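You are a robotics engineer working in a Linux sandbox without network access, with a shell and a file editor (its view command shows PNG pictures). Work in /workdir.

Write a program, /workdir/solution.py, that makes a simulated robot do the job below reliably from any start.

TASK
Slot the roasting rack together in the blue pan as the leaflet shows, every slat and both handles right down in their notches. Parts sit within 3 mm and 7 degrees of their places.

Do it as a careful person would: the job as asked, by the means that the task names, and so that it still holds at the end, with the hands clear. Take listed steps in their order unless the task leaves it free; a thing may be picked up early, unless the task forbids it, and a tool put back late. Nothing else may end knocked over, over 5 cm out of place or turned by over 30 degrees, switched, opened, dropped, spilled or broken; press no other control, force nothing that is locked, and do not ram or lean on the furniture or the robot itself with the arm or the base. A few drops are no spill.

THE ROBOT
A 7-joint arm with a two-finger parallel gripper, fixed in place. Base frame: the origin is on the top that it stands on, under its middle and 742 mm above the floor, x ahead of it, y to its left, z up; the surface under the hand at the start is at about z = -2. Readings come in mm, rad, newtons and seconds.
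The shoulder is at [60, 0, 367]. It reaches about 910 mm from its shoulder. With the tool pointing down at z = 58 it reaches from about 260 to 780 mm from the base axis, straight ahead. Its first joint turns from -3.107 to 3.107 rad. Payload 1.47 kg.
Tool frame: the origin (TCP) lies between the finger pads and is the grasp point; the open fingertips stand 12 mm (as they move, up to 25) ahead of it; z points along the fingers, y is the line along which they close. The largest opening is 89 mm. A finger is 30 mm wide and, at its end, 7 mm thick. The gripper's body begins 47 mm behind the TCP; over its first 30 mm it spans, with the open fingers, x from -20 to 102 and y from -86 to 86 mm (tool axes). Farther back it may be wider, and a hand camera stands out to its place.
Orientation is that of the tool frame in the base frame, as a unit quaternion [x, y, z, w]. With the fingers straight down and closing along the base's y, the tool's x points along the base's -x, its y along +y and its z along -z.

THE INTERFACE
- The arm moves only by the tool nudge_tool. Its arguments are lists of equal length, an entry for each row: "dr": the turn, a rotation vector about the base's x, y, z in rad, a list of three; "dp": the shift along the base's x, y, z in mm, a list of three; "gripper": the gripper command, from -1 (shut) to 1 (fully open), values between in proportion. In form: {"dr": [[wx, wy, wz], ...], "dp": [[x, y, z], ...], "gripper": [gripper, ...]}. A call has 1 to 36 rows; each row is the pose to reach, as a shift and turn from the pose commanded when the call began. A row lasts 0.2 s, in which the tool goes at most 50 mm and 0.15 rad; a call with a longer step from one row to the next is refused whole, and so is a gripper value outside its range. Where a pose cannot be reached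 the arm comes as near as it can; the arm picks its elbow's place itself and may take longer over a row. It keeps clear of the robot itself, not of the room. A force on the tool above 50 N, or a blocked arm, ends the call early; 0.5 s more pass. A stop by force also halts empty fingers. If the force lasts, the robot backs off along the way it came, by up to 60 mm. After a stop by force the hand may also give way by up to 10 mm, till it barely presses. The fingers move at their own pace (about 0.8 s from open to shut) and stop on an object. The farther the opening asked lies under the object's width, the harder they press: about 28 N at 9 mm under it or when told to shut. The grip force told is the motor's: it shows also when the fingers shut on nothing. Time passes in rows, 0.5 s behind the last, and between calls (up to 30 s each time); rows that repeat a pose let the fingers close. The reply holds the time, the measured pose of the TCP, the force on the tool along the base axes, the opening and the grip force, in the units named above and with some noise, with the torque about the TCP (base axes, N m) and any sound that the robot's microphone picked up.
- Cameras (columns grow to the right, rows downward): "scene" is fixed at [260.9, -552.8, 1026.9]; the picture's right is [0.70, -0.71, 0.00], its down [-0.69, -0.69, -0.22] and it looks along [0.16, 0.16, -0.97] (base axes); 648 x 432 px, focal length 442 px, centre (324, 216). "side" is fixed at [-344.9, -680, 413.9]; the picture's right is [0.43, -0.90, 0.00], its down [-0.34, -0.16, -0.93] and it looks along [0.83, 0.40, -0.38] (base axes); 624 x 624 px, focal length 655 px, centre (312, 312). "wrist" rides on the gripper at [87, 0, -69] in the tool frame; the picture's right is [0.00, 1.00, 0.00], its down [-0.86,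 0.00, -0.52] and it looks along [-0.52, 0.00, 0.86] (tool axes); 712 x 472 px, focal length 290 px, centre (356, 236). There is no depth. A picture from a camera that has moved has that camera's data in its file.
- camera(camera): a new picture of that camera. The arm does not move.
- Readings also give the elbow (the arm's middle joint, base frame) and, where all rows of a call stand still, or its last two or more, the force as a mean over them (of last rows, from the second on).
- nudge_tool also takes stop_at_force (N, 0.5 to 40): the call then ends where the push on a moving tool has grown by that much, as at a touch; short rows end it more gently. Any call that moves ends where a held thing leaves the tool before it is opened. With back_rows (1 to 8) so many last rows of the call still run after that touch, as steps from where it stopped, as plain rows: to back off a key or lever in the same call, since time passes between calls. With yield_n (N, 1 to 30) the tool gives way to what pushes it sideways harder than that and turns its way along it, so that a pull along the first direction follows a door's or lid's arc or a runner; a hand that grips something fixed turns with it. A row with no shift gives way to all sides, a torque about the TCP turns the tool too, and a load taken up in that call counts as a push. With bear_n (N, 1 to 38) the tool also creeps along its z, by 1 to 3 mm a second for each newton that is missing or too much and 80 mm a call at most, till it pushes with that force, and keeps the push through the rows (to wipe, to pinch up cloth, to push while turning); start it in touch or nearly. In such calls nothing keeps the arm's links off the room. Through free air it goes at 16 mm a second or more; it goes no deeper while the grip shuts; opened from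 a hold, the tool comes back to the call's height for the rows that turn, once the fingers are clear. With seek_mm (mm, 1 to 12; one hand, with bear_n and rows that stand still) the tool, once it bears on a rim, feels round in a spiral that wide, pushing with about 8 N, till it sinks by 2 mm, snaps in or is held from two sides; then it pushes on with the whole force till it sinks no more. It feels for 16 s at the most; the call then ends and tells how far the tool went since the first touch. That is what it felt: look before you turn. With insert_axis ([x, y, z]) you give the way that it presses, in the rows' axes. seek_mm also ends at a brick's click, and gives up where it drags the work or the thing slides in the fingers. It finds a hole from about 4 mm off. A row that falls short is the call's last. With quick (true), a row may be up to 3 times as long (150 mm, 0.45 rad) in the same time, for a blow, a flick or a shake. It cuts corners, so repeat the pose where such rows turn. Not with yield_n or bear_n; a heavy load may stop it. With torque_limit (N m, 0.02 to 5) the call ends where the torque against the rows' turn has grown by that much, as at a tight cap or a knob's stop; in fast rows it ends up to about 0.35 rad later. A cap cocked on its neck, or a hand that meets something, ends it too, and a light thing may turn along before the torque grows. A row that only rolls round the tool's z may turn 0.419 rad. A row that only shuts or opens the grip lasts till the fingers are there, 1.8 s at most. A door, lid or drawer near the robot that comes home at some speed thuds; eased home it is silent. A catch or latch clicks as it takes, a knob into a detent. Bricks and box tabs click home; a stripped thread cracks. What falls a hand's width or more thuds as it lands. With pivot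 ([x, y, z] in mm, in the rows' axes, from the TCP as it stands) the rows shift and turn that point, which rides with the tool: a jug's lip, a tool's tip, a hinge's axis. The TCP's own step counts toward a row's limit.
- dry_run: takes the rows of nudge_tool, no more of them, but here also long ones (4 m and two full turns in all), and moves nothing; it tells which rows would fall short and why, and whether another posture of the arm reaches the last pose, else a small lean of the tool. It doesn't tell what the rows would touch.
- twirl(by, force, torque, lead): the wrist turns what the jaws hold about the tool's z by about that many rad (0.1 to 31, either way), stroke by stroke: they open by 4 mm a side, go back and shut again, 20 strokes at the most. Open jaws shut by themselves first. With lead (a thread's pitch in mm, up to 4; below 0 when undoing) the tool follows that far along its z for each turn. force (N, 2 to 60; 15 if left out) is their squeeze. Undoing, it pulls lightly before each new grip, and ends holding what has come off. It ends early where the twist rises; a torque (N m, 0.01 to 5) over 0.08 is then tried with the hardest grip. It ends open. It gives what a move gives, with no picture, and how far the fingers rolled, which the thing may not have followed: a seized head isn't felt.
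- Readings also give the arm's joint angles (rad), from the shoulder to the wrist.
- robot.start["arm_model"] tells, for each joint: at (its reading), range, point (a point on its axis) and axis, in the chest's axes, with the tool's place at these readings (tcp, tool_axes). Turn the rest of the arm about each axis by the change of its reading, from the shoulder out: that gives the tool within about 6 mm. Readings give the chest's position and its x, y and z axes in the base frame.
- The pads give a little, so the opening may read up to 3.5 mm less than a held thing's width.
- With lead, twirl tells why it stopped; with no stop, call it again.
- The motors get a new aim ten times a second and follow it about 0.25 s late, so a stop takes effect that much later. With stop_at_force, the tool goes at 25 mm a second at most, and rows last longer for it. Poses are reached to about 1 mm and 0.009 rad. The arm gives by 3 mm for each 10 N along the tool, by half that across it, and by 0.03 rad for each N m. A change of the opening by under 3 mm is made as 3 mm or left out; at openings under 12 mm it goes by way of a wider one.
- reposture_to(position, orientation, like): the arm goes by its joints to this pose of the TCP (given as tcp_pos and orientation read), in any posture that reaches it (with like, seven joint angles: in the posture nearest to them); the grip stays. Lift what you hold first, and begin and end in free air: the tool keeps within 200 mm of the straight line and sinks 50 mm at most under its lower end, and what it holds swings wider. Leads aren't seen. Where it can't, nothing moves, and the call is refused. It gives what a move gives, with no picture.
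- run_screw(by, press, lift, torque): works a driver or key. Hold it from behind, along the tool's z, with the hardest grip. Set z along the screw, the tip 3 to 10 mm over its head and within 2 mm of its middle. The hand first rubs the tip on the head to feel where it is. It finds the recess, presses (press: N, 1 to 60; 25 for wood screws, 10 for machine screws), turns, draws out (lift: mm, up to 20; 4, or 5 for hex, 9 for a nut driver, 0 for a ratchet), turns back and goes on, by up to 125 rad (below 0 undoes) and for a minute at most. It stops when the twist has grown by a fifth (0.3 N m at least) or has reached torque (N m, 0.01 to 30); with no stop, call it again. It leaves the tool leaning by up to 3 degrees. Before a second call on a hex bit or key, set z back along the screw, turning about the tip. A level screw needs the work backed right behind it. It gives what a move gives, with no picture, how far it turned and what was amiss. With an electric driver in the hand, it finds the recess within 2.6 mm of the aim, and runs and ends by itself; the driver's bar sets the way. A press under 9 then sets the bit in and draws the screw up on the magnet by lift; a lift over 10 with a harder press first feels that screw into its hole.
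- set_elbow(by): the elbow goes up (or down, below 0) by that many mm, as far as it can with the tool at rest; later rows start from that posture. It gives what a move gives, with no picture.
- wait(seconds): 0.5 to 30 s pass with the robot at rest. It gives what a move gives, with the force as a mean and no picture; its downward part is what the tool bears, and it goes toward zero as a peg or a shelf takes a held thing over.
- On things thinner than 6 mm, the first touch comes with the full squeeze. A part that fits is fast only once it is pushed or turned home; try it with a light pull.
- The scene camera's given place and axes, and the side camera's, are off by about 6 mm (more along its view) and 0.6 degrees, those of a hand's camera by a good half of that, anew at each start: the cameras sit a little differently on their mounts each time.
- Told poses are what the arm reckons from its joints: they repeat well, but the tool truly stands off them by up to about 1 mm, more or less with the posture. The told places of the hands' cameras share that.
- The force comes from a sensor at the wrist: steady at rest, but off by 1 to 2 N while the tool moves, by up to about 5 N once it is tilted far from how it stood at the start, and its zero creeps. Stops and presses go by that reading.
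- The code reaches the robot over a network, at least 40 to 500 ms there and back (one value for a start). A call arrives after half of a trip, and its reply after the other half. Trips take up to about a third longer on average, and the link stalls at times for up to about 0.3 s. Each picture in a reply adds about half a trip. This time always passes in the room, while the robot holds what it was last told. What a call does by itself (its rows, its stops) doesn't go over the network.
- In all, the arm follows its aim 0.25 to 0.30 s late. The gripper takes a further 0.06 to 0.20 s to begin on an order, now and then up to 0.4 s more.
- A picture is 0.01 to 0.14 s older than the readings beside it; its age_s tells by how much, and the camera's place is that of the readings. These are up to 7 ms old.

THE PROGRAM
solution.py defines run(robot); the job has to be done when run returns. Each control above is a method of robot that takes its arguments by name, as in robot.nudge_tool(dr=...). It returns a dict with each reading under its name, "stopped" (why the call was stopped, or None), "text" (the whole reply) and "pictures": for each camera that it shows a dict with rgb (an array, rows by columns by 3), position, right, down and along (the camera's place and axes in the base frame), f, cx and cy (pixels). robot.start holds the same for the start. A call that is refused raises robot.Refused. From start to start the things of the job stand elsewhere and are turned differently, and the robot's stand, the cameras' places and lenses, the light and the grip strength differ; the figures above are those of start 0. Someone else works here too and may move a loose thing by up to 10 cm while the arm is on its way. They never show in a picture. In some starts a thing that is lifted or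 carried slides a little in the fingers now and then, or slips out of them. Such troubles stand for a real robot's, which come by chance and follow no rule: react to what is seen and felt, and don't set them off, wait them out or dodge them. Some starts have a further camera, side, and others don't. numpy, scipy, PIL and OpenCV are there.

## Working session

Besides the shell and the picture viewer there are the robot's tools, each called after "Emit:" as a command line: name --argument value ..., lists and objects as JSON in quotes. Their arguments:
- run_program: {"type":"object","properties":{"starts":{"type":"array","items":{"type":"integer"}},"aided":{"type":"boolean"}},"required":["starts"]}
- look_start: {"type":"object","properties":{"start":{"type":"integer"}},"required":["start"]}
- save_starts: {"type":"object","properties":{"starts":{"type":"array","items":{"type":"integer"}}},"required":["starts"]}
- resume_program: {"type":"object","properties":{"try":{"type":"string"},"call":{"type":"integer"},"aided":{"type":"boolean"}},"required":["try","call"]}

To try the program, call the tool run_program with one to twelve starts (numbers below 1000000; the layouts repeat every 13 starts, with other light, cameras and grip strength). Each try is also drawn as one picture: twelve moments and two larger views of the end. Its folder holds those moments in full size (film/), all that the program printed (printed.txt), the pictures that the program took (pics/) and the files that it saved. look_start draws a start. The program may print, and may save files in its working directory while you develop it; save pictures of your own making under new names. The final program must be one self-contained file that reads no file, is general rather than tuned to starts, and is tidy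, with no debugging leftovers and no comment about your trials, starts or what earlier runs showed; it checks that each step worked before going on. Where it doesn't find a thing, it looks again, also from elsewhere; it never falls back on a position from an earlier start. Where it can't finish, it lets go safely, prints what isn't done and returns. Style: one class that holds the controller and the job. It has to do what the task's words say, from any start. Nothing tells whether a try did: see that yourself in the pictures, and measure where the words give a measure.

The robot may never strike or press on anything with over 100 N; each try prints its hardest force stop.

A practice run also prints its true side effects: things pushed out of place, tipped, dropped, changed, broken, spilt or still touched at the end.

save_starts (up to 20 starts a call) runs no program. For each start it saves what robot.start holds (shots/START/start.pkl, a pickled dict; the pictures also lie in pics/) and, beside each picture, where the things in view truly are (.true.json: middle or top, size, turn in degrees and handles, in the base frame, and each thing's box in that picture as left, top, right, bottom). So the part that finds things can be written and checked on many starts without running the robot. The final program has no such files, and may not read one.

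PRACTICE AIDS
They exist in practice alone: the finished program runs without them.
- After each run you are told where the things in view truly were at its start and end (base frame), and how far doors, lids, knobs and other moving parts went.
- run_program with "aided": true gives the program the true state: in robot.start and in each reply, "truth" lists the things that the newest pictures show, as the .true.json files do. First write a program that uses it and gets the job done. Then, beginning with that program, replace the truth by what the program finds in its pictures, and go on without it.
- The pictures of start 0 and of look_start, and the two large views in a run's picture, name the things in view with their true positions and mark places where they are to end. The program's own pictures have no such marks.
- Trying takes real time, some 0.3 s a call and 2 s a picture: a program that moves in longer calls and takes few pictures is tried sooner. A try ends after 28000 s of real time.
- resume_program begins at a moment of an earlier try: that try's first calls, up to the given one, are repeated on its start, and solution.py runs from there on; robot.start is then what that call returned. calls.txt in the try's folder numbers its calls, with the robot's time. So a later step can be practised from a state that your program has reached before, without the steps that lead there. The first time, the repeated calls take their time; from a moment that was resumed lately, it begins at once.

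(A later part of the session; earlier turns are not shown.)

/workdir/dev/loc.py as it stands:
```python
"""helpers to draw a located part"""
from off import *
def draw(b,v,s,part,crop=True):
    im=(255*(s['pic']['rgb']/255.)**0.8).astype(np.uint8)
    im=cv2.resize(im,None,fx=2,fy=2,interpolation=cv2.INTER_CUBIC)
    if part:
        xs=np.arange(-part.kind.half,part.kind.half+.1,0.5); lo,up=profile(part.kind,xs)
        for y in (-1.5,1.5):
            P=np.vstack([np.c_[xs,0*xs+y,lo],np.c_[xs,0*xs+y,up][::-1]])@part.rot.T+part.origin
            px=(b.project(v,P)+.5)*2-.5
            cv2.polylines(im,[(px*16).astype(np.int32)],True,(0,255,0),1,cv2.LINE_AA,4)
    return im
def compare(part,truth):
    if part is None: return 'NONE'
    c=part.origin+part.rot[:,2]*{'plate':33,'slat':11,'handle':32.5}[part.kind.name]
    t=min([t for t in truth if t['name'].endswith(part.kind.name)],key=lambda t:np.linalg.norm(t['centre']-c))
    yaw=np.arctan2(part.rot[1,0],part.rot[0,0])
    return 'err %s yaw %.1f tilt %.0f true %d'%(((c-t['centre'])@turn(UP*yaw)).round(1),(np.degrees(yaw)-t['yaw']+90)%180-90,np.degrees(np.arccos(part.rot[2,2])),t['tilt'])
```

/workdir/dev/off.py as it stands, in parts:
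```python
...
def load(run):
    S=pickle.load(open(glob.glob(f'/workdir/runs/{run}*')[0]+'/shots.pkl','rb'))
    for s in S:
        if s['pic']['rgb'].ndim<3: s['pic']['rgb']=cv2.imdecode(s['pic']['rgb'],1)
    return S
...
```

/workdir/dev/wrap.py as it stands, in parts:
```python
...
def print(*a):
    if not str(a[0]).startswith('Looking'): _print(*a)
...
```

```bash
cd /workdir && sed -n 1330,1760p sol.py
```

```text
                self.last_seen = np.array([*middle[:2], np.arctan2(ahead[1], ahead[0])])
                return part
        raise Unfinished("a fallen %s is not to be found" % kind.name)

    # ---------------------------------------------------------------- picking a fallen part up

    def holders(self):
        """The blocks on the boards and the sockets in the pan, two for each part."""
        holders = [SimpleNamespace(pose=shifted(board.pose, [0, slot.y, 0]), floor=BOARD_TOP,
                                   height=board.block_height, span=(BLOCK_AT - 7, BLOCK_AT + 7),
                                   empty=not slot.kind)
                   for board in self.things[1:] for slot in board.slots]
        return holders + [SimpleNamespace(pose=shifted(self.pan.pose, [*seat.at[:2], seat.yaw]),
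                                          floor=PAN_FLOOR, height=PLATE.entry, span=(85.0, 114.0),
                                          empty=not seat.done) for seat in self.seats[:2]]

    def lanes(self, kind):
        """The strips of bare floor on which a part can lie flat."""
        if kind is PLATE:
            return [SimpleNamespace(pose=self.pan.pose + [0, 0, np.pi / 2], floor=PAN_FLOOR)]
        slots = self.plate_board.slots
        return [SimpleNamespace(pose=shifted(self.plate_board.pose, [0, (a.y + b.y) / 2, 0]),
                                floor=BOARD_TOP)
                for a, b in zip(slots, slots[1:]) if not (a.kind or b.kind)]

    def obstacles(self):
        """Points on the pan's rim, the holders and the standing parts."""
        points = [self.world(self.pan.pose, outline(np.subtract(RIM_HALF, inset), 80)[0]
                             + UP * RIM_HEIGHT) for inset in (0, 5)]
        points += [self.world(pose, skin(kind, 4.0)[0] + UP * foot)
                   for kind, pose, foot in self.standing_parts()]
        for holder in self.holders():
            tops = grid(np.outer((-1, 1), np.linspace(*holder.span, 4)).ravel(),
                        np.linspace(-HOLDER_HALF, HOLDER_HALF, 4), holder.floor + holder.height)
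            points.append(self.world(holder.pose, tops.reshape(-1, 3)))
        return np.vstack(points)

    def height_over_floor(self, points):
        """How far points are above the table, the board or the pan's floor beneath them."""
        heights = points[..., 2] - self.table
        for thing in self.things:
            inside = (np.abs(relative(thing.pose, points)[..., :2]) < thing.half).all(-1)
            heights = heights - inside * (PAN_FLOOR if thing is self.pan else BOARD_TOP)
        return heights

    def way_to_floor(self, point, rot, opening):
        """How far the hand can go ahead till a fingertip meets the floor."""
        tips = grid((-15, 15), np.outer((-1, 1), opening / 2 + np.array([0, 7])).ravel(),
                    fingertip(opening)).reshape(-1, 3)
        return self.height_over_floor(point + tips @ rot.T).min() / -rot[2, 2]

    def crowding(self, point, rot):
        """A cost for the camera and the back of the hand being near things that aren't known."""
        spots = point + np.array([[102, 0, -60], [-60, 0, -90]]) @ rot.T
        return 0.2 * np.clip(-self.room(spots), 0, 60).sum()

    @staticmethod
    def tool_axes_along(part, leans, pitches=(0.0,)):
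        """Orientations of the tool with its x axis along a part, and how much each is tilted."""
        for ahead in (part.rot[:, 0], -part.rot[:, 0]):
            across = np.cross(-UP, ahead) / np.hypot(*ahead[:2])
            rot = np.column_stack([ahead, across, np.cross(ahead, across)])
            for lean, pitch in product(leans, pitches):
                yield rot @ turn([lean, pitch, 0]), np.hypot(lean, pitch)

    @staticmethod
    def section(part, along, rot):
        """A cut through a part as the tool meets it: its middle, its width, how far past the
        middle the fingertips must and may go, and a cost for what shutting them will do."""
        kind, rise = part.kind, part.rot[:, 2] @ rot
        if kind is HANDLE:
            middle = part.origin + part.rot @ [along, 0, RED_HEIGHT]
            return middle, kind.thick, 4.0, FINGERTIP, 10 * np.arccos(-rise[2])
        height = np.interp(abs(along) + 15, (0, kind.half), kind.top)
        middle = part.origin + part.rot @ [along, 0, height / 2]
        _, width, depth = np.abs(rise) * (height - kind.thick)
        slope = np.degrees(np.arcsin(np.clip(-rise[2], -1, 1)))
        cost = np.interp(slope, (-60, -40, -20, -12, -8, 12, 25, 40, 60, 90),
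                         (30, 40, 55, 40, 12, 10, 25, 15, 3, 0))
        if abs(slope) < 52:
            return middle, width + kind.thick, depth / 2 - 1, depth / 2 + 6, cost
        deepest = kind.crown + FINGERTIP - kind.grip - 1.5
        return middle, width + kind.thick, 9 - depth / 2, deepest - depth / 2, cost

    def plan_grasp(self, part, obstacles, margin=0.5):
        """The best way to take a stray part, by its middle if possible, with the hand keeping
        that far off the obstacles. None if there is none."""
        reach = 22 if part.kind is HANDLE else part.kind.half - 14
        plans = []
        for rot, lean in self.tool_axes_along(part, (0, 0.08, -0.08, 0.25, -0.25, 0.45, -0.45)):
            rise = part.rot[:, 2] @ rot
            roll = np.arctan2(-rise[1], -rise[2])
            later = min(cost for cost, _ in self.walls(roll)) if part.kind is HANDLE else 0
            for along in np.linspace(-reach, reach, 9):
                middle, width, least, most, cost = self.section(part, along, rot)
                cost += later + 40 * lean + 0.3 * abs(along) + 40 * (abs(along) > 30)
                for left, right in ((4, 4), (4, 1.5), (1.5, 4), (1.5, 1.5)):
                    jaws = max(width + left + right, 12.5)
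                    point = middle + rot @ [0, (left - right) / 2, -fingertip(jaws)]
                    floor = self.way_to_floor(point, rot, jaws)
                    for depth in np.unique(np.minimum([least + 3, most], floor)):
                        goal = point + depth * rot[:, 2]
                        room = clearance(goal, rot, jaws, obstacles) if depth >= least else 0
                        if room > margin:
                            plans.append(SimpleNamespace(
                                point=goal, rot=rot, jaws=jaws, roll=roll, middle=middle,
                                along=along * np.sign(rot[:, 0] @ part.rot[:, 0]),
                                spare=depth - least, grounded=depth == floor,
                                cost=cost + strain(goal, rot) + self.crowding(goal, rot)
                                + 6 * max(0, 3 - room) + 3 * (8 - left - right)
                                + 0.5 * (most - depth)))
        return min((plan for plan in plans if plan.cost < np.inf), key=lambda plan: plan.cost,
                   default=None)

    def seize(self, part, grasp, obstacles):
        """Shuts the fingers on a stray part and lifts it out. False if that doesn't work."""
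        kind, down = part.kind, grasp.rot[:, 2]
        self.note('seize', grasp.point, np.degrees(lean_and_twist(grasp.point, grasp.rot)[0]), grasp.jaws, grasp.along, np.degrees(grasp.roll), grasp.spare, grasp.cost)  # DEV
        self.jaws = grasp.jaws
        self.travel(grasp.point - 70 * down, grasp.rot, height=165.0)
        self.move(grasp.point - 35 * down, step=12)
        self.move(grasp.point + 3 * grasp.grounded * down, step=3, stop_at_force=4)
        self.note('down', (self.tool()[0] - grasp.point) @ grasp.rot, self.reading['ft_force'])  # DEV
        if (grasp.point - self.tool()[0]) @ down < grasp.spare + 1.5:
            self.set_jaws(0.0)
            self.note('shut', self.reading['opening'], self.reading['ft_force'])  # DEV
            if self.grips(kind.thick, grasp.jaws - kind.thick):
                sunk = (grasp.middle - self.tool()[0]) @ down
                height = sunk + (RED_HEIGHT if kind is HANDLE else kind.crown / 2 - 2)
                self.held, self.off_grip = kind, np.array([grasp.along, 0, height - kind.grip])
                start = self.aim
                if not (self.move(start + self.way_out(part, obstacles), step=4, stop_at_force=12)
                        or self.move(self.aim + UP * 50, step=5, stop_at_force=12)):
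                    return True
                self.move(start, step=5, stop_at_force=20)
                self.forget_hold()
            self.set_jaws(grasp.jaws)
        self.move(self.aim - 70 * down, step=15)
        return False

    @staticmethod
    def way_out(part, obstacles):
        """A first lift that also draws a part from under whatever hangs over it."""
        points = part.origin + contour(part.kind, 4.0)[0] @ part.rot.T
        across = np.cross(UP, part.rot[:, 0])
        above = obstacles[:, None, 2] > points[:, 2] + 3

        def cost(shift):
            apart = np.linalg.norm((obstacles[:, None] - points - shift * across)[above, :2], axis=1)
            return 0.1 * abs(shift) - apart.min(initial=4.0)

        return min((0, 5, -5, 10, -10, 16, -16), key=cost) * across + UP * 12

    def pushes(self, part, way, obstacles):
        """Ways for the shut fingers to push a part that far along: cost, start, end, orientation."""
        ahead = np.sign(way) * part.rot[:, 0] * [1, 1, 0]
        for (rot, tilt), share, aside in product(
                self.tool_axes_along(part, (0, 0.2, -0.2), (0, 0.3, -0.3)), (0.1, 0.5, 0.9), (0, 5, -5)):
            behind = [-np.sign(way) * (part.kind.half + 24), 0, share * part.kind.top[1]]
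            start = part.origin + part.rot @ behind + rot @ [0, aside, 7 - FINGERTIP]
            path = start + np.outer(np.linspace(0, abs(way) + 9, 4), ahead)
            path[:, 2] += max(0, *(1 - self.way_to_floor(point, rot, 0.0) for point in path))
            room = min(clearance(point, rot, 0.0, obstacles) for point in path)
            cost = (40 * tilt + abs(aside) + 8 * abs(share - 0.5) + 30 * max(0, 2 - room)
                    + max(strain(point, rot) for point in path) + self.crowding(start, rot))
            yield cost, path[0], path[-1], rot

    def shove(self, part, obstacles):
        """Pushes a part along its length, so that an end comes free to be taken."""
        plans = []
        for way in (35, -35, 50, -50, 70, -70):
            ahead = part.rot[:, 0] * [1, 1, 0]
            moved = SimpleNamespace(kind=part.kind, origin=part.origin + way * ahead, rot=part.rot)
            grasp = self.plan_grasp(moved, obstacles)
            tip = moved.origin + np.sign(way) * part.kind.half * ahead
            if grasp:
                plans += [(cost + grasp.cost + max(0, -self.room(tip[None])[0]), *push)
                          for cost, *push in self.pushes(part, way, obstacles) if cost < np.inf]
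        if not plans:
            raise Unfinished("the fingers cannot get at a fallen %s" % part.kind.name)
        _, start, end, rot = min(plans, key=lambda plan: plan[0])
        self.note('!! shove', (end - start) @ rot, _)  # DEV
        self.jaws = 0.0
        self.travel(start + UP * 70, rot, height=165.0)
        self.move(start, step=5, stop_at_force=5)
        self.move(self.aim + end - start, step=5, stop_at_force=10)
        self.move(self.aim + 0.05 * (start - end))
        self.move(self.aim - 70 * rot[:, 2], step=15)

    def make_room(self, part):
        """Slides the pan and the boards away from a part that lies on the table among them."""
        across = np.cross(UP, heading(self.pan.pose[2]))
        self.rearrange([(thing, thing.pose + 28 * np.sign((thing.pose - part.origin) @ across) * across)
                        for thing in self.things], 12.0)

    def hover_at(self, places, aside):
        """Carries the held part over the handiest of some places, that far toward the tool's y
        from its middle. Tells the place and where the tool is with its fingertips on the floor."""
        opening = self.reading["opening"] + 6
        obstacles, plans = self.obstacles(), []
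        for place, flip, along in product(places, (0, np.pi), (0, 10, -10, 24, -24)):
            pose = place.pose + [0, 0, flip]
            point = self.world(pose, [self.off_grip[0] + along, -aside,
                                      place.floor + fingertip(opening)])
            rot = upright(pose[2])
            room = min(clearance(point + share * aside * rot[:, 1], rot, opening, obstacles)
                       for share in (0, -1))
            swing = np.linalg.norm(turn_between(self.aim_rot, rot))
            way = np.linalg.norm((point - self.aim)[:2])
            cost = strain(point, rot) + 0.1 * way + 3 * swing + abs(along) + 25 * max(0, 3 - room)
            plans.append((cost, place, point, rot, way + 150 * swing > 110))
        cost, place, point, rot, far = min(plans, key=lambda plan: plan[0], default=[np.inf] * 5)
        if cost == np.inf:
            raise Unfinished("there is no place to lay a fallen %s down" % self.held.name)
        self.note('place', point, cost)  # DEV
        self.travel(np.array([*point[:2], max(self.aim[2], point[2] + 45)]), rot,
                    far * (self.headroom() + 45))
        return place, point

    def loosen(self, slack):
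        self.forget_hold()
        self.set_jaws(max(self.reading["opening"] + slack, 13.0))

    def lay_aside(self):
        """Lays the held part on its side, where there is room to take it afresh."""
        kind, topple = self.held, self.grips(self.held.thick)
        if topple:
            _, point = self.hover_at(self.lanes(kind), -kind.top[1] / 2 - 1.5)
        else:
            _, point = self.hover_at([holder for holder in self.holders() if holder.empty], 0.0)
        self.lower_to(point[2] - 3, 4)
        self.loosen(6)
        if topple:
            self.move(np.array([*self.aim[:2], max(self.aim[2], point[2] + 0.6 * kind.crown)]))
            self.move(self.aim + 11 * self.aim_rot[:, 1], step=4, stop_at_force=10)
        self.move(self.aim + UP * 60, step=12)

    def stand_up(self, side):
        """Stands a part up that is held by its edges, with its foot to that side. It is laid on
        a holder, taken again with the fingertips right down, and let tip over the holder's
        shoulder. Then the shutting fingers push its foot under it."""
        kind, along = self.held, self.off_grip[0]
        balanced, beyond = kind.balance - kind.crown / 2, 0.19 * kind.balance
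        holders = [h for h in self.holders() if h.empty and h.height >= kind.crown / 4]
        holder, point = self.hover_at(holders, side * (balanced + HOLDER_HALF + beyond))
        across = side * self.aim_rot[:, 1]
        self.move(self.aim - (beyond + 6) * across)
        self.lower_to(point[2] - 4, 4)
        self.loosen(5)
        floor = point[2] - 4 + self.lower_to(point[2] - 4, 4)
        self.move(np.array([*self.aim[:2], floor + 1.5]))
        self.set_jaws(0.0)
        self.note('regrip', floor - point[2], self.reading['opening'], self.reading['ft_force'])  # DEV
        self.move(np.array([*point[:2], floor + 2.0]), step=3)
        self.loosen(3.5)
        self.move(np.array([*point[:2], floor - 1.0]), step=1.5)
        slopes = np.radians(np.arange(30, 90, 5))
        overhang = (kind.crown * np.cos(slopes) - kind.thick * np.sin(slopes)
                    - 2 * holder.height / np.tan(slopes)).max() / 2 + 0.7
        self.move(self.aim - (balanced + beyond + overhang) * across, step=3)
        self.set_jaws(0.0)
        self.note('flipped', self.reading['opening'], self.reading['ft_force'])  # DEV
        if self.grips(kind.thick):
            self.held, self.off_grip = kind, np.array([along, 0, FINGERTIP - kind.grip - 1])
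            self.move(self.aim + (overhang + 3) * across + UP * 5, step=3)
        else:
            self.loosen(6)
        self.move(self.aim + UP * 55, step=8)
        return self.held is not None

    def walls(self, roll):
        """The poses beside the plates' free ends against which a handle can be turned back
        from that roll in the fingers, each with its cost."""
        walls = []
        for seat in self.seats[-2:]:
            side = np.sign(seat.at[1])
            pose = shifted(self.pan.pose, [9, side * (PLATE.half + 1.5), np.pi * (side * roll < 0)])
            if not seat.done:
                cost = strain(self.world(pose, UP * 110), upright(pose[2]))
                walls.append((min(cost + 10, 100) * (abs(roll) > MAX_ROLL), pose))
        return walls

    def right_handle(self, roll):
        """Swings a handle that is held by its red grip till it hangs straight down: its lower
        edge rests against the plates' ends while the hand goes over it in an arc."""
        _, pose = min(self.walls(roll), key=lambda wall: wall[0])
        side, lean = np.sign(roll), np.clip(abs(roll) - 0.9, 0, 0.6)

        def station(share, push):
            angle = share * (abs(roll) - lean)
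            rot = upright(pose[2]) @ turn([side * share * lean, 0, 0])
            red = self.world(pose, [self.off_grip[0], side * (RED_HEIGHT * np.sin(angle) - push),
                                    52 + RED_HEIGHT * np.cos(angle)])
            return red - self.off_grip[2] * rot[:, 2], rot

        point, rot = station(1.0, -8.0)
        self.travel(point + UP * 40, rot, self.headroom() + 80)
        self.move(point, step=5, stop_at_force=8)
        for share in np.linspace(1, 0, int(abs(roll) / 0.15) + 2):
            stopped = self.move(*station(share, 2.0), step=4, stop_at_force=12)
            self.note('arc', share, stopped, self.reading['ft_force'], self.reading['torque'] @ self.aim_rot)  # DEV
        self.move(*station(0.0, -4.0))
        self.move(self.aim + UP * 50, step=12)

    def roll_in_hand(self):
        """By how much the held handle's bar is swung aside, seen askew to what lies below."""
        twist = lean_and_twist(self.aim, self.aim_rot)[1]
        yaw = bearing(self.aim) - twist + 0.4 * np.sign(twist)
        point = np.array([*self.aim[:2], self.table + self.headroom() + RED_HEIGHT + 20])
        self.travel(within(point, EASY_REACH[0], farthest(point[2])), upright(yaw), height=0.0)
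        view = self.look()
        self.mark_edges(view)
        point, rot = view.tool
        rolls = np.arange(-0.6, 0.6, 0.003)
        xs = np.arange(64, HANDLE.half - 3) - self.off_grip[0]
        sides = []
        for y in (-1.5, 1.5):
            edge = grid(xs, [y], RED_HEIGHT - BAR_HEIGHT)[:, 0] @ turn(np.outer(rolls, [1, 0, 0]))
            cue = self.sample(view, "edges", point + (edge + UP * self.off_grip[2]) @ rot.T)
            sides.append(np.nan_to_num(cue[..., 0]).mean(1))
        scores = np.sum(sides, axis=0) + np.min(sides, axis=0)
        self.note('roll', np.degrees(rolls[np.argmax(scores)]), scores.max())  # DEV
        return rolls[np.argmax(scores)]

    def hang_straight(self, roll):
        """Turns the held handle back from that roll, till the picture shows it nearly straight."""
        for _ in range(4):
            if abs(roll) > MAX_ROLL:
                self.right_handle(roll)
            roll = self.roll_in_hand()
            if abs(roll) <= MAX_ROLL:
                self.off_grip[1] = (RED_HEIGHT - 8) * np.sin(roll)
                return
        raise Unfinished("a fallen handle does not hang straight in the fingers")

    def retrieve(self, kind):
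        """Gets a stray part back into the hand, upright."""
        widened = misses = 0
        for _ in range(12):
            part = self.search(kind)
            obstacles = self.obstacles()
            apart = np.linalg.norm((obstacles - part.origin) @ part.rot[:, 1:], axis=1)
            obstacles = obstacles[apart < 150]
            grasp = self.plan_grasp(part, obstacles, 0.5 + 1.5 * misses)
            lowest = (part.origin + contour(kind, 10.0)[0] @ part.rot.T)[:, 2].min() - self.table
            in_pan = (np.abs(relative(self.pan.pose, part.origin)[:2]) < RIM_HALF).all()
            if widened < 2 and lowest < 7 and not in_pan and (grasp is None or grasp.cost > 45):
                widened += 1
                self.note('!! room')  # DEV
                self.make_room(part)
            elif grasp is None:
                misses = 0
                self.shove(part, obstacles)
            elif not self.seize(part, grasp, obstacles):
                misses += 1
                self.note('!! missed')  # DEV
            elif kind is HANDLE:
                self.hang_straight(grasp.roll)
                return
            elif abs(grasp.along) > 30 or (self.grips(kind.thick) and abs(grasp.roll) > np.pi / 2):
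                self.note('!! aside')  # DEV
                self.lay_aside()
            elif self.grips(kind.thick) or self.stand_up(np.sign(grasp.roll)):
                return
        raise Unfinished("a fallen %s could not be picked up" % kind.name)

    # ---------------------------------------------------------------- the job

    def build(self):
        self.survey()
        self.bring_into_reach()
        for seat in self.seats:
            self.fit_part(seat)
        self.put_back()
        for seat in self.seats[-2:]:
            self.straighten(seat)

    def put_back(self):
        """Undoes the sliding of the pan and the boards."""
        for _ in range(2):
            self.rearrange([(thing, thing.pose - thing.slid) for thing in self.things
                            if thing.slid.any()], 12.0)

    def withdraw(self):
        """Lays down what the hand still holds, and lifts it clear."""
        with suppress(Unfinished, self.robot.Refused):
            if self.held:
                self.lay_aside()
        with suppress(Unfinished, self.robot.Refused):
            if self.held:
                self.lower_to(self.table + FINGERTIP, 4)
                self.loosen(10)
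        with suppress(Unfinished, self.robot.Refused):
            self.move(np.array([*self.aim[:2], max(self.aim[2], self.table + CARRY_HEIGHT)]))

    def run(self):
        try:
            self.build()
            print("The rack is slotted together.")
        except (Unfinished, self.robot.Refused) as trouble:
            missing = [seat.kind.name for seat in self.seats if not seat.done]
            print("Not done: %s. Still to go in: %s." % (trouble, ", ".join(missing) or "nothing"))
            self.withdraw()
            with suppress(Unfinished, self.robot.Refused):
                self.put_back()
        self.withdraw()
        for thing in self.things:
            if np.linalg.norm(thing.slid[:2]) > 30:
                print("Not done: the %s is not back in its place." % thing.name)


def run(robot):
    RackBuilder(robot).run()
```

```bash
cd /workdir && cat dev/ed.py dev/mk.py dev/wrap.py dev/drop.py dev/one.py dev/lg dev/tr.py; ls runs | tail -30
```

```text
import re
P='/workdir/sol.py'
def src(): return open(P).read()
def rep(a,b,n=1):
    s=src(); assert s.count(a)>=1,a; assert n==0 or s.count(a)==n,(s.count(a),a); open(P,'w').write(s.replace(a,b))
def meth(name,new):
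    """replace method `name` with the text new ('' deletes)"""
    s=src(); m=re.search(r'^    def %s\(.*?(?=^    def |^    @|^    # ---|^\S|\Z)'%name,s,re.S|re.M); assert m,name
    tail='\n\n' if s[m.end():].startswith('    ') else '\n\n\n'
    open(P,'w').write(s[:m.start()]+(new.strip('\n')+tail if new else '')+s[m.end():])
"""python3 dev/mk.py [run_dir call]... [extra.py]: builds solution.py = sol.py + wrapper"""
import os,sys,pickle,base64,zlib
s=open('/workdir/sol.py').read()+open('/workdir/dev/wrap.py').read()
a=sys.argv[1:]
extra=[x for x in a if x.endswith('.py')]; a=[x for x in a if not x.endswith('.py')]
blobs=[]
for run,call in zip(a[::2],a[1::2]):
    run=run if run.startswith('runs/') else 'runs/'+run
    st=dict(pickle.load(open(run+'/states.pkl','rb')))
    st.update({x['call']:x['state'] for x in pickle.load(open(run+'/shots.pkl','rb')) if x['call'] not in st})
    d=pickle.loads(st[int(call)])
    if os.path.exists(run+'/room.pkl'): d['room_map']=pickle.load(open(run+'/room.pkl','rb')).clip(-60,40).round().astype('int8')
    blobs.append(base64.b64encode(zlib.compress(pickle.dumps(d))))
if blobs: s=s.replace('RESUME = None','RESUME = %r'%blobs)
for x in extra: s+='\n'+open(x).read()
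open('/workdir/solution.py','w').write(s)
compile(s,'solution.py','exec')


# ======================= development wrapper =======================
import pickle, sys, time, traceback, base64, zlib, copy
np.set_printoptions(suppress=True, precision=2, linewidth=200)
RESUME = None
_print = print
def print(*a):
    if not str(a[0]).startswith('Looking'): _print(*a)
ENTRY = None


class Dev(RackBuilder):
    def __init__(self, robot):
        self.log, self.shots, self.states, self.calls = [], [], [], 0
        outer = self
        self.truths = []

        class Spy:
            start, Refused = robot.start, robot.Refused

            def __getattr__(self, name):
                def call(**k):
                    outer.calls += 1
                    r = getattr(robot, name)(**k)
                    outer.last_reply = r
                    outer.watch(r)
                    return r
                return call
        spy = Spy()
        if 'wrist' not in spy.start['pictures']:
            spy.start = {**spy.start, **spy.camera(camera='wrist')}
        super().__init__(spy)
        self.t0 = time.process_time()

    def note(self, *words):
        def f(w):
            if isinstance(w, (float, np.floating)):
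                return '%.2f' % w
            if isinstance(w, (list, tuple)):
                return '[' + ' '.join(f(x) for x in w) + ']'
            if isinstance(w, np.ndarray):
                return f(w.tolist())
            return str(w)
        self.log.append('%4d %6.1f ' % (self.calls, self.reading.get('clock', 0)) + ' '.join(f(w) for w in words))
        with open('log.txt', 'a') as o:
            o.write(self.log[-1] + '\n')

    def watch(self, r):
        if r.get('stopped') and 'as asked' not in r['stopped']:
            self.note('STOP', r['stopped'][:110])
        T = r.get('truth')
        if not T or 'tcp_pos' not in r:
            return
        self.truths.append((self.calls, r['tcp_pos'], r['orientation'], r['opening'], r['ft_force'], r['torque'], T))
        if not getattr(self, 'held', None):
            self.rel = None
        else:
            tcp = np.array(r['tcp_pos']); rot = Rotation.from_quat(r['orientation']).as_matrix()
            c = [t for t in T if t['name'].endswith(self.held.name)]
            if c:
                t = min(c, key=lambda t: np.linalg.norm((np.array(t['centre']) - tcp) @ rot * [.3, 1, 1]))
                rel = np.array([*((np.array(t['centre']) - tcp) @ rot), t['tilt']])
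                old = self.__dict__.get("rel")
                if old is None or np.abs(rel - old).max() > 1.6:
                    self.rel = rel
                    self.note('TRUE in hand' if old is None else 'TRUE SHIFT', rel, r['opening'])

    def truly(self, seat):
        T = self.truths[-1][-1] if self.truths else None
        pans = [t for t in T or [] if 'pan' in t['name']]
        if pans:
            want = self.world(self.pan.pose, seat.at + UP * {'plate': 33, 'slat': 11, 'handle': 32.5}[seat.kind.name])
            t = min([t for t in T if 'tilt' in t], key=lambda t: np.linalg.norm(t['centre'] - want))
            self.note('TRUE seat', (t['centre'] - want) @ turn(UP * (self.pan.pose[2] + seat.yaw)), t['tilt'], 'pan', pans[0]['centre'][:2] - self.pan.pose[:2])

    def state(self):
        skip = ('robot', 'log', 'shots', 'states', 'calls', 'last_reply', 'reading', 'surveys', 't0', 'room_map', 'truths')
        return pickle.dumps({k: v for k, v in self.__dict__.items() if k not in skip and not callable(v)})

    def look(self, camera='wrist'):
        view = super().look(camera)
        r = self.last_reply
        pic = dict(r['pictures'][camera])
        pic['rgb'] = cv2.imencode('.png', np.asarray(pic['rgb']))[1]
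        tag = sys._getframe(1).f_code.co_name
        self.note('LOOK', len(self.shots), tag, camera)
        self.shots.append(dict(tag=tag, cam=camera, pic=pic, last={k: v for k, v in self.reading.items() if k != 'pictures'},
                               truth=r.get('truth'), state=self.state(), call=self.calls))
        return view

    def fit_part(self, seat):
        if seat.done:
            return
        self.note('=== PART', [s is seat for s in self.seats].index(True), seat.kind.name)
        self.states.append((self.calls, self.state()))
        try:
            return super().fit_part(seat)
        finally:
            self.truly(seat)

    def pick(self, kind):
        if self.__dict__.pop('stray', False):
            return self.retrieve(kind)
        return super().pick(kind)

    def search(self, kind):
        self.stray = True
        self.states.append((self.calls, self.state()))
        self.stray = False
        self.note('--- SEARCH', kind.name)
        part = super().search(kind)
        T = self.truths[-1][-1] if self.truths else None
        if T:
            c = part.origin + part.rot[:, 2] * {'plate': 33, 'slat': 11, 'handle': 32.5}[kind.name]
            t = min([t for t in T if t['name'].endswith(kind.name)], key=lambda t: np.linalg.norm(t['centre'] - c))
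            yaw = np.arctan2(part.rot[1, 0], part.rot[0, 0])
            self.note('TRUE part err', (c - t['centre']) @ turn(UP * yaw), 'yaw', (np.degrees(yaw) - t['yaw'] + 90) % 180 - 90, 'tilt', np.degrees(np.arccos(part.rot[2, 2])), t['tilt'], 'z', c[2] - self.table)
        return part

    def rearrange(self, *a, **k):
        self.note('=== REARRANGE')
        self.states.append((self.calls, self.state()))
        return super().rearrange(*a, **k)

    def restore(self, blob):
        self.__dict__.update(pickle.loads(blob))
        kinds = {k.name: k for k in (PLATE, SLAT, HANDLE)}
        for o in self.seats + self.slat_board.slots + self.plate_board.slots + [self]:
            for key, val in (vars(o).items() if o else ()):
                if getattr(val, 'name', None) in kinds:
                    setattr(o, key, kinds[val.name])

    def survey(self):
        if RESUME is None:
            return super().survey()
        self.restore(min((zlib.decompress(base64.b64decode(b)) for b in RESUME), key=lambda b: np.linalg.norm(pickle.loads(b)['aim'] - self.aim)))
        self.room_map = self.room_map.astype(float) if self.room_map is not None else np.full((9, 9), 50.0)
        self.slat_board.block_height, self.plate_board.block_height = 8.0, 12.0
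        if self.last_seen is None and self.aim[2] < 190 and self.jaws == 0:
            self.forget_hold()
            self.stray = True

    def bring_into_reach(self):
        if not self.__dict__.get('stray'):
            super().bring_into_reach()


def run(robot):
    d = Dev(robot)
    try:
        if ENTRY:
            ENTRY(d)
        else:
            d.run()
    except Exception:
        d.note(traceback.format_exc())
        print(traceback.format_exc()[-900:])
    print('calls', d.calls, 'clock', d.reading.get('clock'), 'cpu %.0f' % (time.process_time() - d.t0),
          '|', '; '.join(l[12:] for l in d.log if '!!' in l)[:700])
    pickle.dump(d.shots, open('shots.pkl', 'wb'))
    pickle.dump(d.states, open('states.pkl', 'wb'))
    pickle.dump(d.room_map, open('room.pkl', 'wb'))
    pickle.dump(d.truths, open('truths.pkl', 'wb'))
# practice only: lets parts fall on purpose, to exercise the recovery
CHANCE = dict(plate=0.4, slat=0.25, handle=0.8)
FAR = 0.25
_pick = Dev.pick
def _dropping_pick(self, kind):
    _pick(self, kind)
    rng = np.random.default_rng([int(abs(x) * 10) for x in self.robot.start['tcp_pos']] + [sum(s.done for s in self.seats), SEED])
    if rng.random() > CHANCE[kind.name]:
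        return
    toward = (self.pan.pose - self.aim) * [1, 1, 0]
    far = rng.random() < FAR
    p = self.aim + self.aim_rot @ (rng.normal(size=3) * [4, 4, 0]) + (toward * rng.uniform(0.05, 1.1) if far else -UP * rng.uniform(0, 45))
    self.move(p, self.aim_rot @ turn(rng.normal(size=3) * [0.06, 0.02, 0.02]))
    self.note('!! DROP', kind.name, 'far' if far else '')
    self.set_jaws(kind.jaws + 8)
    self.forget_hold()
    self.move(self.aim + UP * 60)
    raise Astray('dropped')
Dev.pick = _dropping_pick
SEED = 0
def ENTRY(d):
    d.survey()
    d.fit_part([s for s in d.seats if not s.done][0])
    d.withdraw()
#!/bin/bash
# dev/lg run [from to]: condensed log
grep -v -E "located|notches|LOOK| rim | find | strain |TRUE in hand" /workdir/runs/$1/log.txt | awk -v a=${2:-0} -v b=${3:-99999} '$1+0>=a && $1+0<=b' | sed -E 's/^ *([0-9]+) +[0-9.]+/\1/; s/-?0\.00\b/0/g; s/([0-9]{2}\.[0-9])[0-9]/\1/g; s/\.0+\b//g' | cut -c1-${W:-150}
"""python3 dev/tr.py run from to kind: true pose of nearest part in tool frame per call"""
from off import *
T=pickle.load(open(glob.glob(f'runs/{sys.argv[1]}*')[0]+'/truths.pkl','rb'))
for c,tcp,q,op,f,tq,tr in T:
    if not int(sys.argv[2])<=c<=int(sys.argv[3]): continue
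    rot=Rotation.from_quat(q).as_matrix(); tcp=np.array(tcp)
    ps=[t for t in tr if t['name'].endswith(sys.argv[4])]
    if not ps: continue
    t=min(ps,key=lambda t:np.linalg.norm((t['centre']-tcp)@rot*[.3,1,1]))
    pan=[p for p in tr if 'pan' in p['name']]
    rp=((np.array(t['centre'])-pan[0]['centre'])@rot).round(1)[:2] if pan else ''
    print(c,tcp.round(1),op,((t['centre']-tcp)@rot).round(1),t['tilt'],t['foot_top_z'],rp,(f@rot).round(1),(tq@rot).round(3))
010_start7
010_start9
011_start10
012_start10
013_start10
014_start10
015_start10
016_start0
016_start1
016_start2
016_start3
016_start4
016_start5
016_start6
016_start7
017_start4
018_start4
019_start4
020_start10
020_start11
020_start12
020_start13
020_start14
020_start15
020_start17
020_start18
020_start19
020_start20
020_start8
020_start9
```

```bash
cd /workdir && cp sol.py dev/sol_v5.py && for s in 8 20; do echo "== $s"; dev/lg 020_start$s | grep -E "DROP|SEARCH|part err|seize|down|shut|!!|place|regrip|flipped|STOP|Not done" | cut -c1-135 | head -42; done
```

```text
== 8
105 !! DROP plate 
107 !! slipped plate
107 --- SEARCH plate
115 TRUE part err [-0.30 0.15 -0.07] yaw -0.97 tilt 90.9 90 z 25.3
115 seize [335 47.4 38.5] [0.01 0.11 0] 53.3 0 -90.9 7 11.8
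118 down [0.56 0.44 0.22] [0 0 0.20]
119 shut 45.2 [0 -0.30 0.30]
121 place [337.4 87.7 31.7] 4.95
130 regrip 0.26 45.2 [-0.40 -0.20 0.20]
135 flipped 10.6 [0.60 11.3 21.5]
137 --- SEARCH plate
145 TRUE part err [-0.31 -0.58 0.52] yaw -0.53 tilt 69.3 70 z 12.9
145 seize [341.2 103.9 27.2] [-14.2 1.90 0] 50.6 0 -83.6 0.22 32.3
148 down [0.23 -0.32 0.33] [-0.40 -0.80 1.30]
149 shut 34.6 [-2.80 -5.30 18.4]
151 STOP stopped in row 1: the held thing left the tool; the commanded pose is now the measured one
151 !! slipped plate
151 --- SEARCH plate
159 TRUE part err [-0.21 0.19 0.83] yaw -0.48 tilt 76.3 77 z 10.2
159 seize [342.8 119.6 27] [-14.2 1.86 0] 53.3 0 -90.6 0.20 25.7
162 down [0.04 -0.70 -1.27] [0.30 -0.50 1.50]
163 shut 0 [0.30 0.50 4.10]
165 !! missed
165 --- SEARCH plate
173 TRUE part err [-0.34 0.30 1.05] yaw -0.45 tilt 74.9 75 z 10.4
173 seize [342.4 117.7 27] [-14.2 1.75 0] 53.3 0 -89.3 0.14 25.5
176 down [-0.03 -0.03 -1.38] [0 -0.40 1.80]
177 shut 0 [-1.20 0.30 9]
179 !! missed
179 --- SEARCH plate
187 TRUE part err [-1.03 -0.09 -0.13] yaw -0.25 tilt 75 75 z 10.2
187 seize [319.5 117.1 26.8] [-14.2 1.83 0] 58.6 -23 -89.3 0.04 32.5
190 down [0.85 0 -2.46] [0.50 -0.20 1.70]
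191 !! missed
191 --- SEARCH plate
199 TRUE part err [-0.87 -0.10 -0.14] yaw -0.26 tilt 75 75 z 10.2
199 seize [319.7 117.1 26.8] [-14.2 1.84 0] 58.6 -23 -89.4 0.08 32.5
202 down [0.68 -0.05 -2.26] [0.40 -0.10 1.70]
203 !! missed
203 --- SEARCH plate
211 TRUE part err [-0.77 -0.09 0.20] yaw -0.21 tilt 75.1 75 z 10.6
211 seize [342.9 117.3 27] [-14.2 1.75 0] 53.3 0 -89.5 0.39 25.4
== 20
89 !! DROP plate 
91 !! slipped plate
91 --- SEARCH plate
99 TRUE part err [0.91 0.06 0.52] yaw 0.36 tilt 89.9 90 z 25.8
99 seize [176.9 343.1 37.2] [0.01 0 0] 53.4 0 -89.9 7 11.3
102 down [0.17 -0.25 -0.45] [-0.10 0.10 0.20]
103 shut 45.2 [-0.30 -0.30 0.20]
105 place [142.8 360.6 29.8] 4.26
114 regrip 0.26 45.2 [-0.10 -0.50 -0.10]
119 STOP stopped in row 1: the force on the tool passed its limit at 76 N (the readings are from after the stop); the c
119 flipped 0 [-0.50 -0.10 -0.10]
121 --- SEARCH plate
129 TRUE part err [0.47 -0.56 1.11] yaw 0.47 tilt 73.7 74 z 11.4
129 seize [106.6 377.1 25.2] [-5.80 -13.1 0] 53.3 0 -88.1 0.42 25.1
132 down [1.32 0 -1.12] [0.10 0.10 1.10]
133 shut 0 [-1.10 -0.20 9.40]
135 !! missed
135 --- SEARCH plate
143 TRUE part err [0.18 -0.23 0.62] yaw 0.11 tilt 74.6 75 z 10.9
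143 seize [104.1 380.1 25.2] [-5.87 -13 0] 53.3 0 -89 0.39 26.2
146 down [0.37 0.17 -0.66] [0.30 -0.20 1.80]
147 shut 0 [-1.10 -0.20 8]
149 !! missed
149 --- SEARCH plate
157 TRUE part err [0.19 0.06 0.99] yaw 0.17 tilt 74 75 z 11.2
157 seize [105.9 379.1 25.1] [-5.72 -13.1 0] 53.3 0 -88.4 0.50 25.6
160 down [0.97 0.38 -0.75] [0.30 -0.20 2.10]
161 shut 0 [-0.80 0.20 8.10]
163 !! missed
163 --- SEARCH plate
171 TRUE part err [-0.05 -0.07 1.02] yaw 0.16 tilt 73.8 74 z 11.3
171 seize [107 378.9 25.1] [-5.72 -13.1 0] 53.3 0 -88.1 0.39 25.4
174 down [0.56 -0.21 -1] [0.30 -0.10 1.60]
175 shut 0 [-0.60 0.50 7.50]
177 !! missed
177 --- SEARCH plate
185 TRUE part err [-0.03 0.15 1.23] yaw 0.11 tilt 73.4 74 z 11.5
185 seize [107.8 379 25.1] [-5.72 -13.1 0] 53.3 0 -87.7 0.41 25.2
188 down [-0.12 0.31 -1.28] [0.10 0.10 0.40]
189 shut 1.60 [-0.60 0.30 7.30]
203 !! pressed -4.10
204 --- SEARCH plate
```

```bash
cd /workdir && cat dev/off.py dev/data.py dev/pic.py dev/smoke.py | cut -c1-200; python3 - <<'E'
import pickle
T=pickle.load(open('runs/020_start8/truths.pkl','rb'))
for t in T[5][-1]:
    if 'slat' not in t['name'] or 'board' in t['name']: print(t)
E
```

```text
import sys,time,glob,json; sys.path.insert(0,'/workdir')
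from geo import pickle,np,cv2,sheet
import sol
from sol import *
np.set_printoptions(suppress=True,precision=3,linewidth=170)
START0=pickle.load(open('/workdir/shots/0/start.pkl','rb'))
class Fake:
    def __init__(s,start): s.start=start
def builder(reading,loud=True):
    b=RackBuilder(Fake(reading if 'pictures' in reading else START0)); b.reading=reading
    if loud: b.note=lambda *a:print('   ',*[round(float(x),2) if isinstance(x,(float,np.floating)) else x for x in a])
    return b
def vw(b,s):
    b.reading=s['last']; return b.view_of(s['pic'],s['cam'])
def load(run):
    S=pickle.load(open(glob.glob(f'/workdir/runs/{run}*')[0]+'/shots.pkl','rb'))
    for s in S:
        if s['pic']['rgb'].ndim<3: s['pic']['rgb']=cv2.imdecode(s['pic']['rgb'],1)
    return S
def at(s,loud=True):
    """builder in the state in which the shot was taken, and the view"""
    b=builder(s['last'],loud); b.__dict__.update(pickle.loads(s['state']))
    kinds={k.name:k for k in (PLATE,SLAT,HANDLE)}
    for o in b.seats+b.slat_board.slots+b.plate_board.slots+[b]:
        for key,val in (vars(o).items() if o else ()):
            if getattr(val,'name',None) in kinds: setattr(o,key,kinds[val.name])
    b.pan.slots=[]
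    return b,vw(b,s)
"""all recorded search tours"""
from loc import *
import os
KINDS={k.name:k for k in (PLATE,SLAT,HANDLE)}
def tours(run):
    S=load(run); f=f'/workdir/runs/{run}/room.pkl'
    if not os.path.exists(f):
        n=[i for i,s in enumerate(S) if s['tag']=='inspect'][1]
        b,_=at(S[n+1],False); b.surveys=[vw(b,s) for s in S[n-5:n+1]]; b.map_table(); pickle.dump(b.room_map,open(f,'wb'))
    room=pickle.load(open(f,'rb'))
    S=[dict(s,room=room,run=run) for s in S if s['tag']=='search']
    for i in range(0,len(S)-3,4):
        yield S[i:i+4]
def prepare(T,loud=False):
    b,_=at(T[-1],loud); V=[vw(b,s) for s in T]
    kind=[s for s in b.seats if not s.done][0].kind
    b.room_map=T[0]['room']
    for thing in b.things:
        if np.linalg.norm((thing.pose-b.aim)[:2])<260 and b.find_again(thing,*V) and thing is b.pan: b.fit_rim(V)
    return b,V,kind
def tour(run,call): return [T for T in tours(run) if T[0]['call']>call][0]
def strange_im(v): return cv2.resize(np.dstack([v.strange*120+128,v.strange*120+128,np.clip(np.linalg.norm(v.edges,axis=2)*150,0,255)]).astype(np.uint8),None,fx=2,fy=2)
if __name__=='__main__':
    ims=[]
    for run,call in zip(sys.argv[1::2],sys.argv[2::2]):
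        T=tour(run,int(call)); b,V,k=prepare(T,True)
        part=b.locate(k,V,b.last_seen); print(compare(part,T[-1]['truth']))
        ims+=[draw(b,v,s,part)[:760,200:1200] for v,s in zip(V,T)]+[strange_im(v)[:760,200:1200] for v in V]
    sheet(ims,4,'v/a.png',0.42)
"""python3 dev/pic.py run call view ... : one view of the tour after that call"""
from data import *
a=sys.argv[1:]; ims=[]
for run,call,i in zip(a[::3],a[1::3],a[2::3]):
    S=[s for s in load(run) if s['call']>int(call) and s['cam']=='wrist']
    ims.append((255*(S[int(i)]['pic']['rgb']/255.)**0.8).astype(np.uint8))
sheet(ims,3,'v/a.png',0.8)
"""kinematic smoke test of the recovery code"""
from off import *
class Kin:
    Refused=RuntimeError
    def __init__(s,r): s.r=dict(r); s.width=3; s.n=0
    def nudge_tool(s,dp,dr,gripper,**k):
        s.n+=1; r=s.r=dict(s.r)
        assert np.linalg.norm(np.diff([[0,0,0]]+dp,axis=0),axis=1).max()<=50
        r['tcp_pos']=r['tcp_pos']+np.array(dp[-1]); R=Rotation.from_rotvec(dr[-1])*Rotation.from_quat(r['orientation']); r['orientation']=R.as_quat()
        r['joint angles']=[0]*6+[lean_and_twist(r['tcp_pos'],R.as_matrix())[1]]
        r['opening']=max(s.width,(gripper[-1]+1)*44.5); r['stopped']=None; return r
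def setup(run):
    S=[s for s in load(run) if s['tag']=='fit_part'][1]
    b,_=at(S,len(sys.argv)>1); b.slat_board.block_height, b.plate_board.block_height = 8.0, 12.0
    b.room = lambda p: np.full(p.shape[:-1], 50.0); b.robot=Kin(S['last']); b.aim,b.aim_rot=b.tool(); return b
def lying(b,k,board,y,z,roll,x=0):
    return SimpleNamespace(kind=k,origin=b.world(board.pose,[x,y,z]),rot=turn(UP*board.pose[2])@turn([np.radians(roll),0,0]))
if __name__=='__main__':
    b=setup('010_start10'); y=[s.y for s in b.slat_board.slots if not s.kind][0]; s=np.sign(y); o=b.obstacles()
    for yy,z,roll in ((y+s*11,21.5,90*s),(y-s*3,21.5,90*s),(y-s*11,13.5,57*s),(y+s*19,13.5,55*s),(y+s*2,26,-125*s)):
        p=lying(b,SLAT,b.slat_board,yy,z,roll); g=b.plan_grasp(p,o); print('slat',g and (g.cost,g.along,g.jaws,g.roll))
        if g is None: t=time.time(); b.shove(p,o); print(time.time()-t)
        else:
            b.robot.width=min(22,g.jaws-4); print(b.seize(p,g,o)); b.robot.width=3; print(b.stand_up(np.sign(g.roll))); b.lay_aside()
    b=setup('010_start9'); o=b.obstacles()
    for yy,z,roll in ((25,25.5,75),(50,25.5,90),(5,25.5,-90),(34,13,-38)):
        p=lying(b,PLATE,b.plate_board,yy,z,roll); g=b.plan_grasp(p,o); print('plate',g and (g.cost,g.along,g.jaws,g.roll))
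        if g is None: b.shove(p,o)
        else: b.robot.width=min(44,g.jaws-4); print(b.seize(p,g,o)); b.robot.width=3; print(b.stand_up(np.sign(g.roll)))
    b=setup('010_start18'); o=b.obstacles()
    for roll in (98,-98):
        p=lying(b,HANDLE,b.plate_board,-20,26,roll); g=b.plan_grasp(p,o); print('handle',g and (g.cost,g.along,g.jaws,g.roll))
        b.robot.width=14; print(b.seize(p,g,o)); b.right_handle(g.roll); b.forget_hold()
{'name': 'blue roasting pan', 'centre': [207.0, -387.0, 15.0], 'size': [290.0, 245.0, 36.0], 'yaw': 85.0, 'tilt': 0, 'foot_top_z': [-3.0, 33.0]}
{'name': 'notched plate', 'centre': [319.0, -70.0, 42.0], 'size': [212.0, 3.0, 66.0], 'yaw': 174.0, 'tilt': 0, 'foot_top_z': [9.0, 75.0]}
{'name': 'notched plate', 'centre': [324.0, -20.0, 42.0], 'size': [212.0, 3.0, 66.0], 'yaw': 174.0, 'tilt': 0, 'foot_top_z': [9.0, 75.0]}
{'name': 'red lifting handle', 'centre': [309.0, -169.0, 42.0], 'size': [228.0, 14.0, 65.0], 'yaw': 174.0, 'tilt': 0, 'foot_top_z': [9.0, 74.0]}
{'name': 'red lifting handle', 'centre': [314.0, -120.0, 42.0], 'size': [228.0, 14.0, 65.0], 'yaw': 174.0, 'tilt': 0, 'foot_top_z': [9.0, 74.0]}
{'name': 'rack leaflet', 'centre': [-62.0, -356.0, 130.0], 'size': [420.0, 193.0, 265.0], 'yaw': 77.0, 'tilt': 0, 'foot_top_z': [-3.0, 263.0]}
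{'name': 'slat board', 'centre': [205.0, -681.0, 7.0], 'size': [235.0, 260.0, 20.0], 'yaw': 83.0, 'tilt': 0, 'foot_top_z': [-3.0, 17.0]}
{'name': 'plate board', 'centre': [316.0, -95.0, 9.0], 'size': [220.0, 260.0, 24.0], 'yaw': 84.0, 'tilt': 0, 'foot_top_z': [-3.0, 21.0]}
```

```bash
cd /workdir && grep -h " grip " runs/0[12]*/log.txt | awk '{print $4}' | sort -n | uniq -c | tr '\n' ';'; echo; for r in runs/01[6-9]* runs/020*; do grep -E "place|regrip|flipped" $r/log.txt | grep -B1 -A1 -E "regrip \S+ [345][0-9]" | sed "s|^|${r#runs/}|" | cut -c1-110; done; python3 - <<'E'
import json,glob
for f in sorted(glob.glob('shots/[0-3]/pics/*scene*.true.json'))[:2]:
    d=json.load(open(f))
    d=d if isinstance(d,list) else d.get('things',d)
    print([ (t['name'],t.get('size')) for t in d if 'napkin' in t['name'] or 'towel' in t['name'] or 'cloth' in t['name']])
E
```

```text
     64 2.70;     38 2.80;     38 2.90;     24 3.00;      2 3.10;     26 3.20;     15 3.30;      2 13.30;      4 13.40;      6 13.50;     14 13.60;     11 13.70;
016_start6 147  322.5 regrip 0.11 44.90 [0.30 0.20 -0.20]
016_start6 152  330.0 flipped 2.70 [0.00 0.10 -2.40]
016_start7  92  195.3 regrip 0.17 44.70 [0.10 0.20 -0.20]
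016_start7  97  202.9 flipped 3.30 [2.00 -3.50 7.30]
020_start11 131  324.2 place [292.40 -389.14 17.20] 9.44
020_start11 140  340.7 regrip 0.10 44.60 [0.30 -0.20 0.30]
020_start11 145  347.6 flipped 2.90 [2.90 0.50 8.50]
020_start19 141  378.6 place [394.57 92.01 20.87] 9.05
020_start19 150  397.7 regrip 0.13 45.10 [0.30 -0.20 1.10]
020_start19 155  406.3 flipped 26.50 [-5.60 7.00 28.00]
020_start20 105  198.6 place [142.84 360.64 29.84] 4.26
020_start20 114  215.9 regrip 0.26 45.20 [-0.10 -0.50 -0.10]
020_start20 119  223.8 flipped 0.00 [-0.50 -0.10 -0.10]
020_start20 243  608.4 place [144.84 360.64 29.77] 4.71
020_start20 252  624.4 regrip 0.63 45.20 [0.00 -0.20 0.20]
020_start20 257  632.8 flipped 0.00 [-0.70 -0.40 8.40]
020_start8 121  224.4 place [337.42 87.73 31.74] 4.95
020_start8 130  241.1 regrip 0.26 45.20 [-0.40 -0.20 0.20]
020_start8 135  248.7 flipped 10.60 [0.60 11.30 21.50]
020_start8--
020_start8 368  971.1 place [332.07 35.08 31.74] 10.44
020_start8 377  988.6 regrip 0.36 45.20 [0.70 0.00 0.80]
020_start8 382  997.5 flipped 3.30 [1.50 -4.60 0.10]
[]
[]grep: runs/017_start4/log.txt: No such file or directory
grep: runs/018_start4/log.txt: No such file or directory
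grep: runs/019_start4/log.txt: No such file or directory
```

```bash
cd /workdir && dev/lg 020_start11 145 175; dev/lg 020_start8 382 410; grep -n "height = self.table + seat.at\|height = self.grip_pose" sol.py dev/sol_v[34].py; for r in runs/020*; do grep -E "flipped|first gap|pressed|wiggle" $r/log.txt | grep -A2 flipped | awk '{printf "%s %s %s %s| ", $3,$4,$5,$6} END{print ""}' | cut -c1-400; done
```

```text
145 flipped 2.90 [2.90 0.50 8.50]
153 first gap -3.20
159 pressed -0.50
160 TRUE seat [0.86 -0.72 -1.10] 1 pan [0.22 0.86]
160 === PART 1 plate
160 plan cost 4.20
160 plan [[-10 0] [0 0] [-14.9 -0.41]]
160 === REARRANGE
162 slide pan [225.7 -394.9 35.1] [215.9 -395.3 35.1] [[0 0 0] 0.30] 4
166 hold 2.90 [-0.30 0.40 0.50]
168 slid 2.90 [6.70 -0.40 0.50] [0.04 -0.09 -0.18] [1.08 0.07 0.40]
169 relaxed [-2.30 0.50 1.10] [1.28 0.07 0.40]
175 slide plate board [721.8 -251 47.1] [705.8 -251.6 47.1] [[0 0 0] 1.19] 3
382 STOP stopped in row 1: the force on the tool passed its limit at 50 N (the readings are from after the stop); the c
382 flipped 3.30 [1.50 -4.60 0.10]
390 TRUE SHIFT [1.27 0.59 -8.21 2] 2.60
390 first gap -2.80
396 !! pressed 13.8
397 --- SEARCH plate
405 outlined 0.09
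sol.py:1015:        height = self.table + seat.at[2] + seat.kind.grip
dev/sol_v3.py:934:        height = self.table + seat.at[2] + seat.kind.grip
dev/sol_v4.py:1010:        height = self.table + seat.at[2] + seat.kind.grip

flipped 2.90 [2.90 0.50| first gap -3.20 | pressed -0.50  |    | flipped 2.90 [1.60 0.40| first gap -3.30 | pressed -0.70  | 
flipped 3.20 [3.10 0.50| first gap -2.56 | pressed -0.36  | 


flipped 3.30 [-1.40 0.50| first gap -2.80 | pressed -0.40  | flipped 3.00 [-2.50 0.10| first gap -2.73 | pressed -0.23  | 

flipped 3.20 [-4.20 0.50| first gap -2.60 | pressed -0.80  |    | flipped 2.90 [-1.70 -1.00| first gap -3.29 | pressed -0.09  | flipped 2.90 [2.10 -1.10| first gap -2.99 | pressed -0.39  | 
flipped 26.50 [-5.60 7.00| first gap -1.70 | pressed -0.20  |    | flipped 2.70 [0.40 2.90| first gap -3.06 | pressed -0.56  | 
flipped 0.00 [-0.50 -0.10| first gap -2.90 | !! pressed -4.10 | flipped 0.00 [-0.70 -0.40| 
flipped 10.60 [0.60 11.30| first gap -3.70 | !! pressed -4.10 | flipped 3.30 [1.50 -4.60| first gap -2.80 | !! pressed 13.80 | 
flipped 3.20 [-1.10 -4.50| first gap -3.00 | pressed -0.30  | flipped 3.20 [0.30 -3.40| 
```

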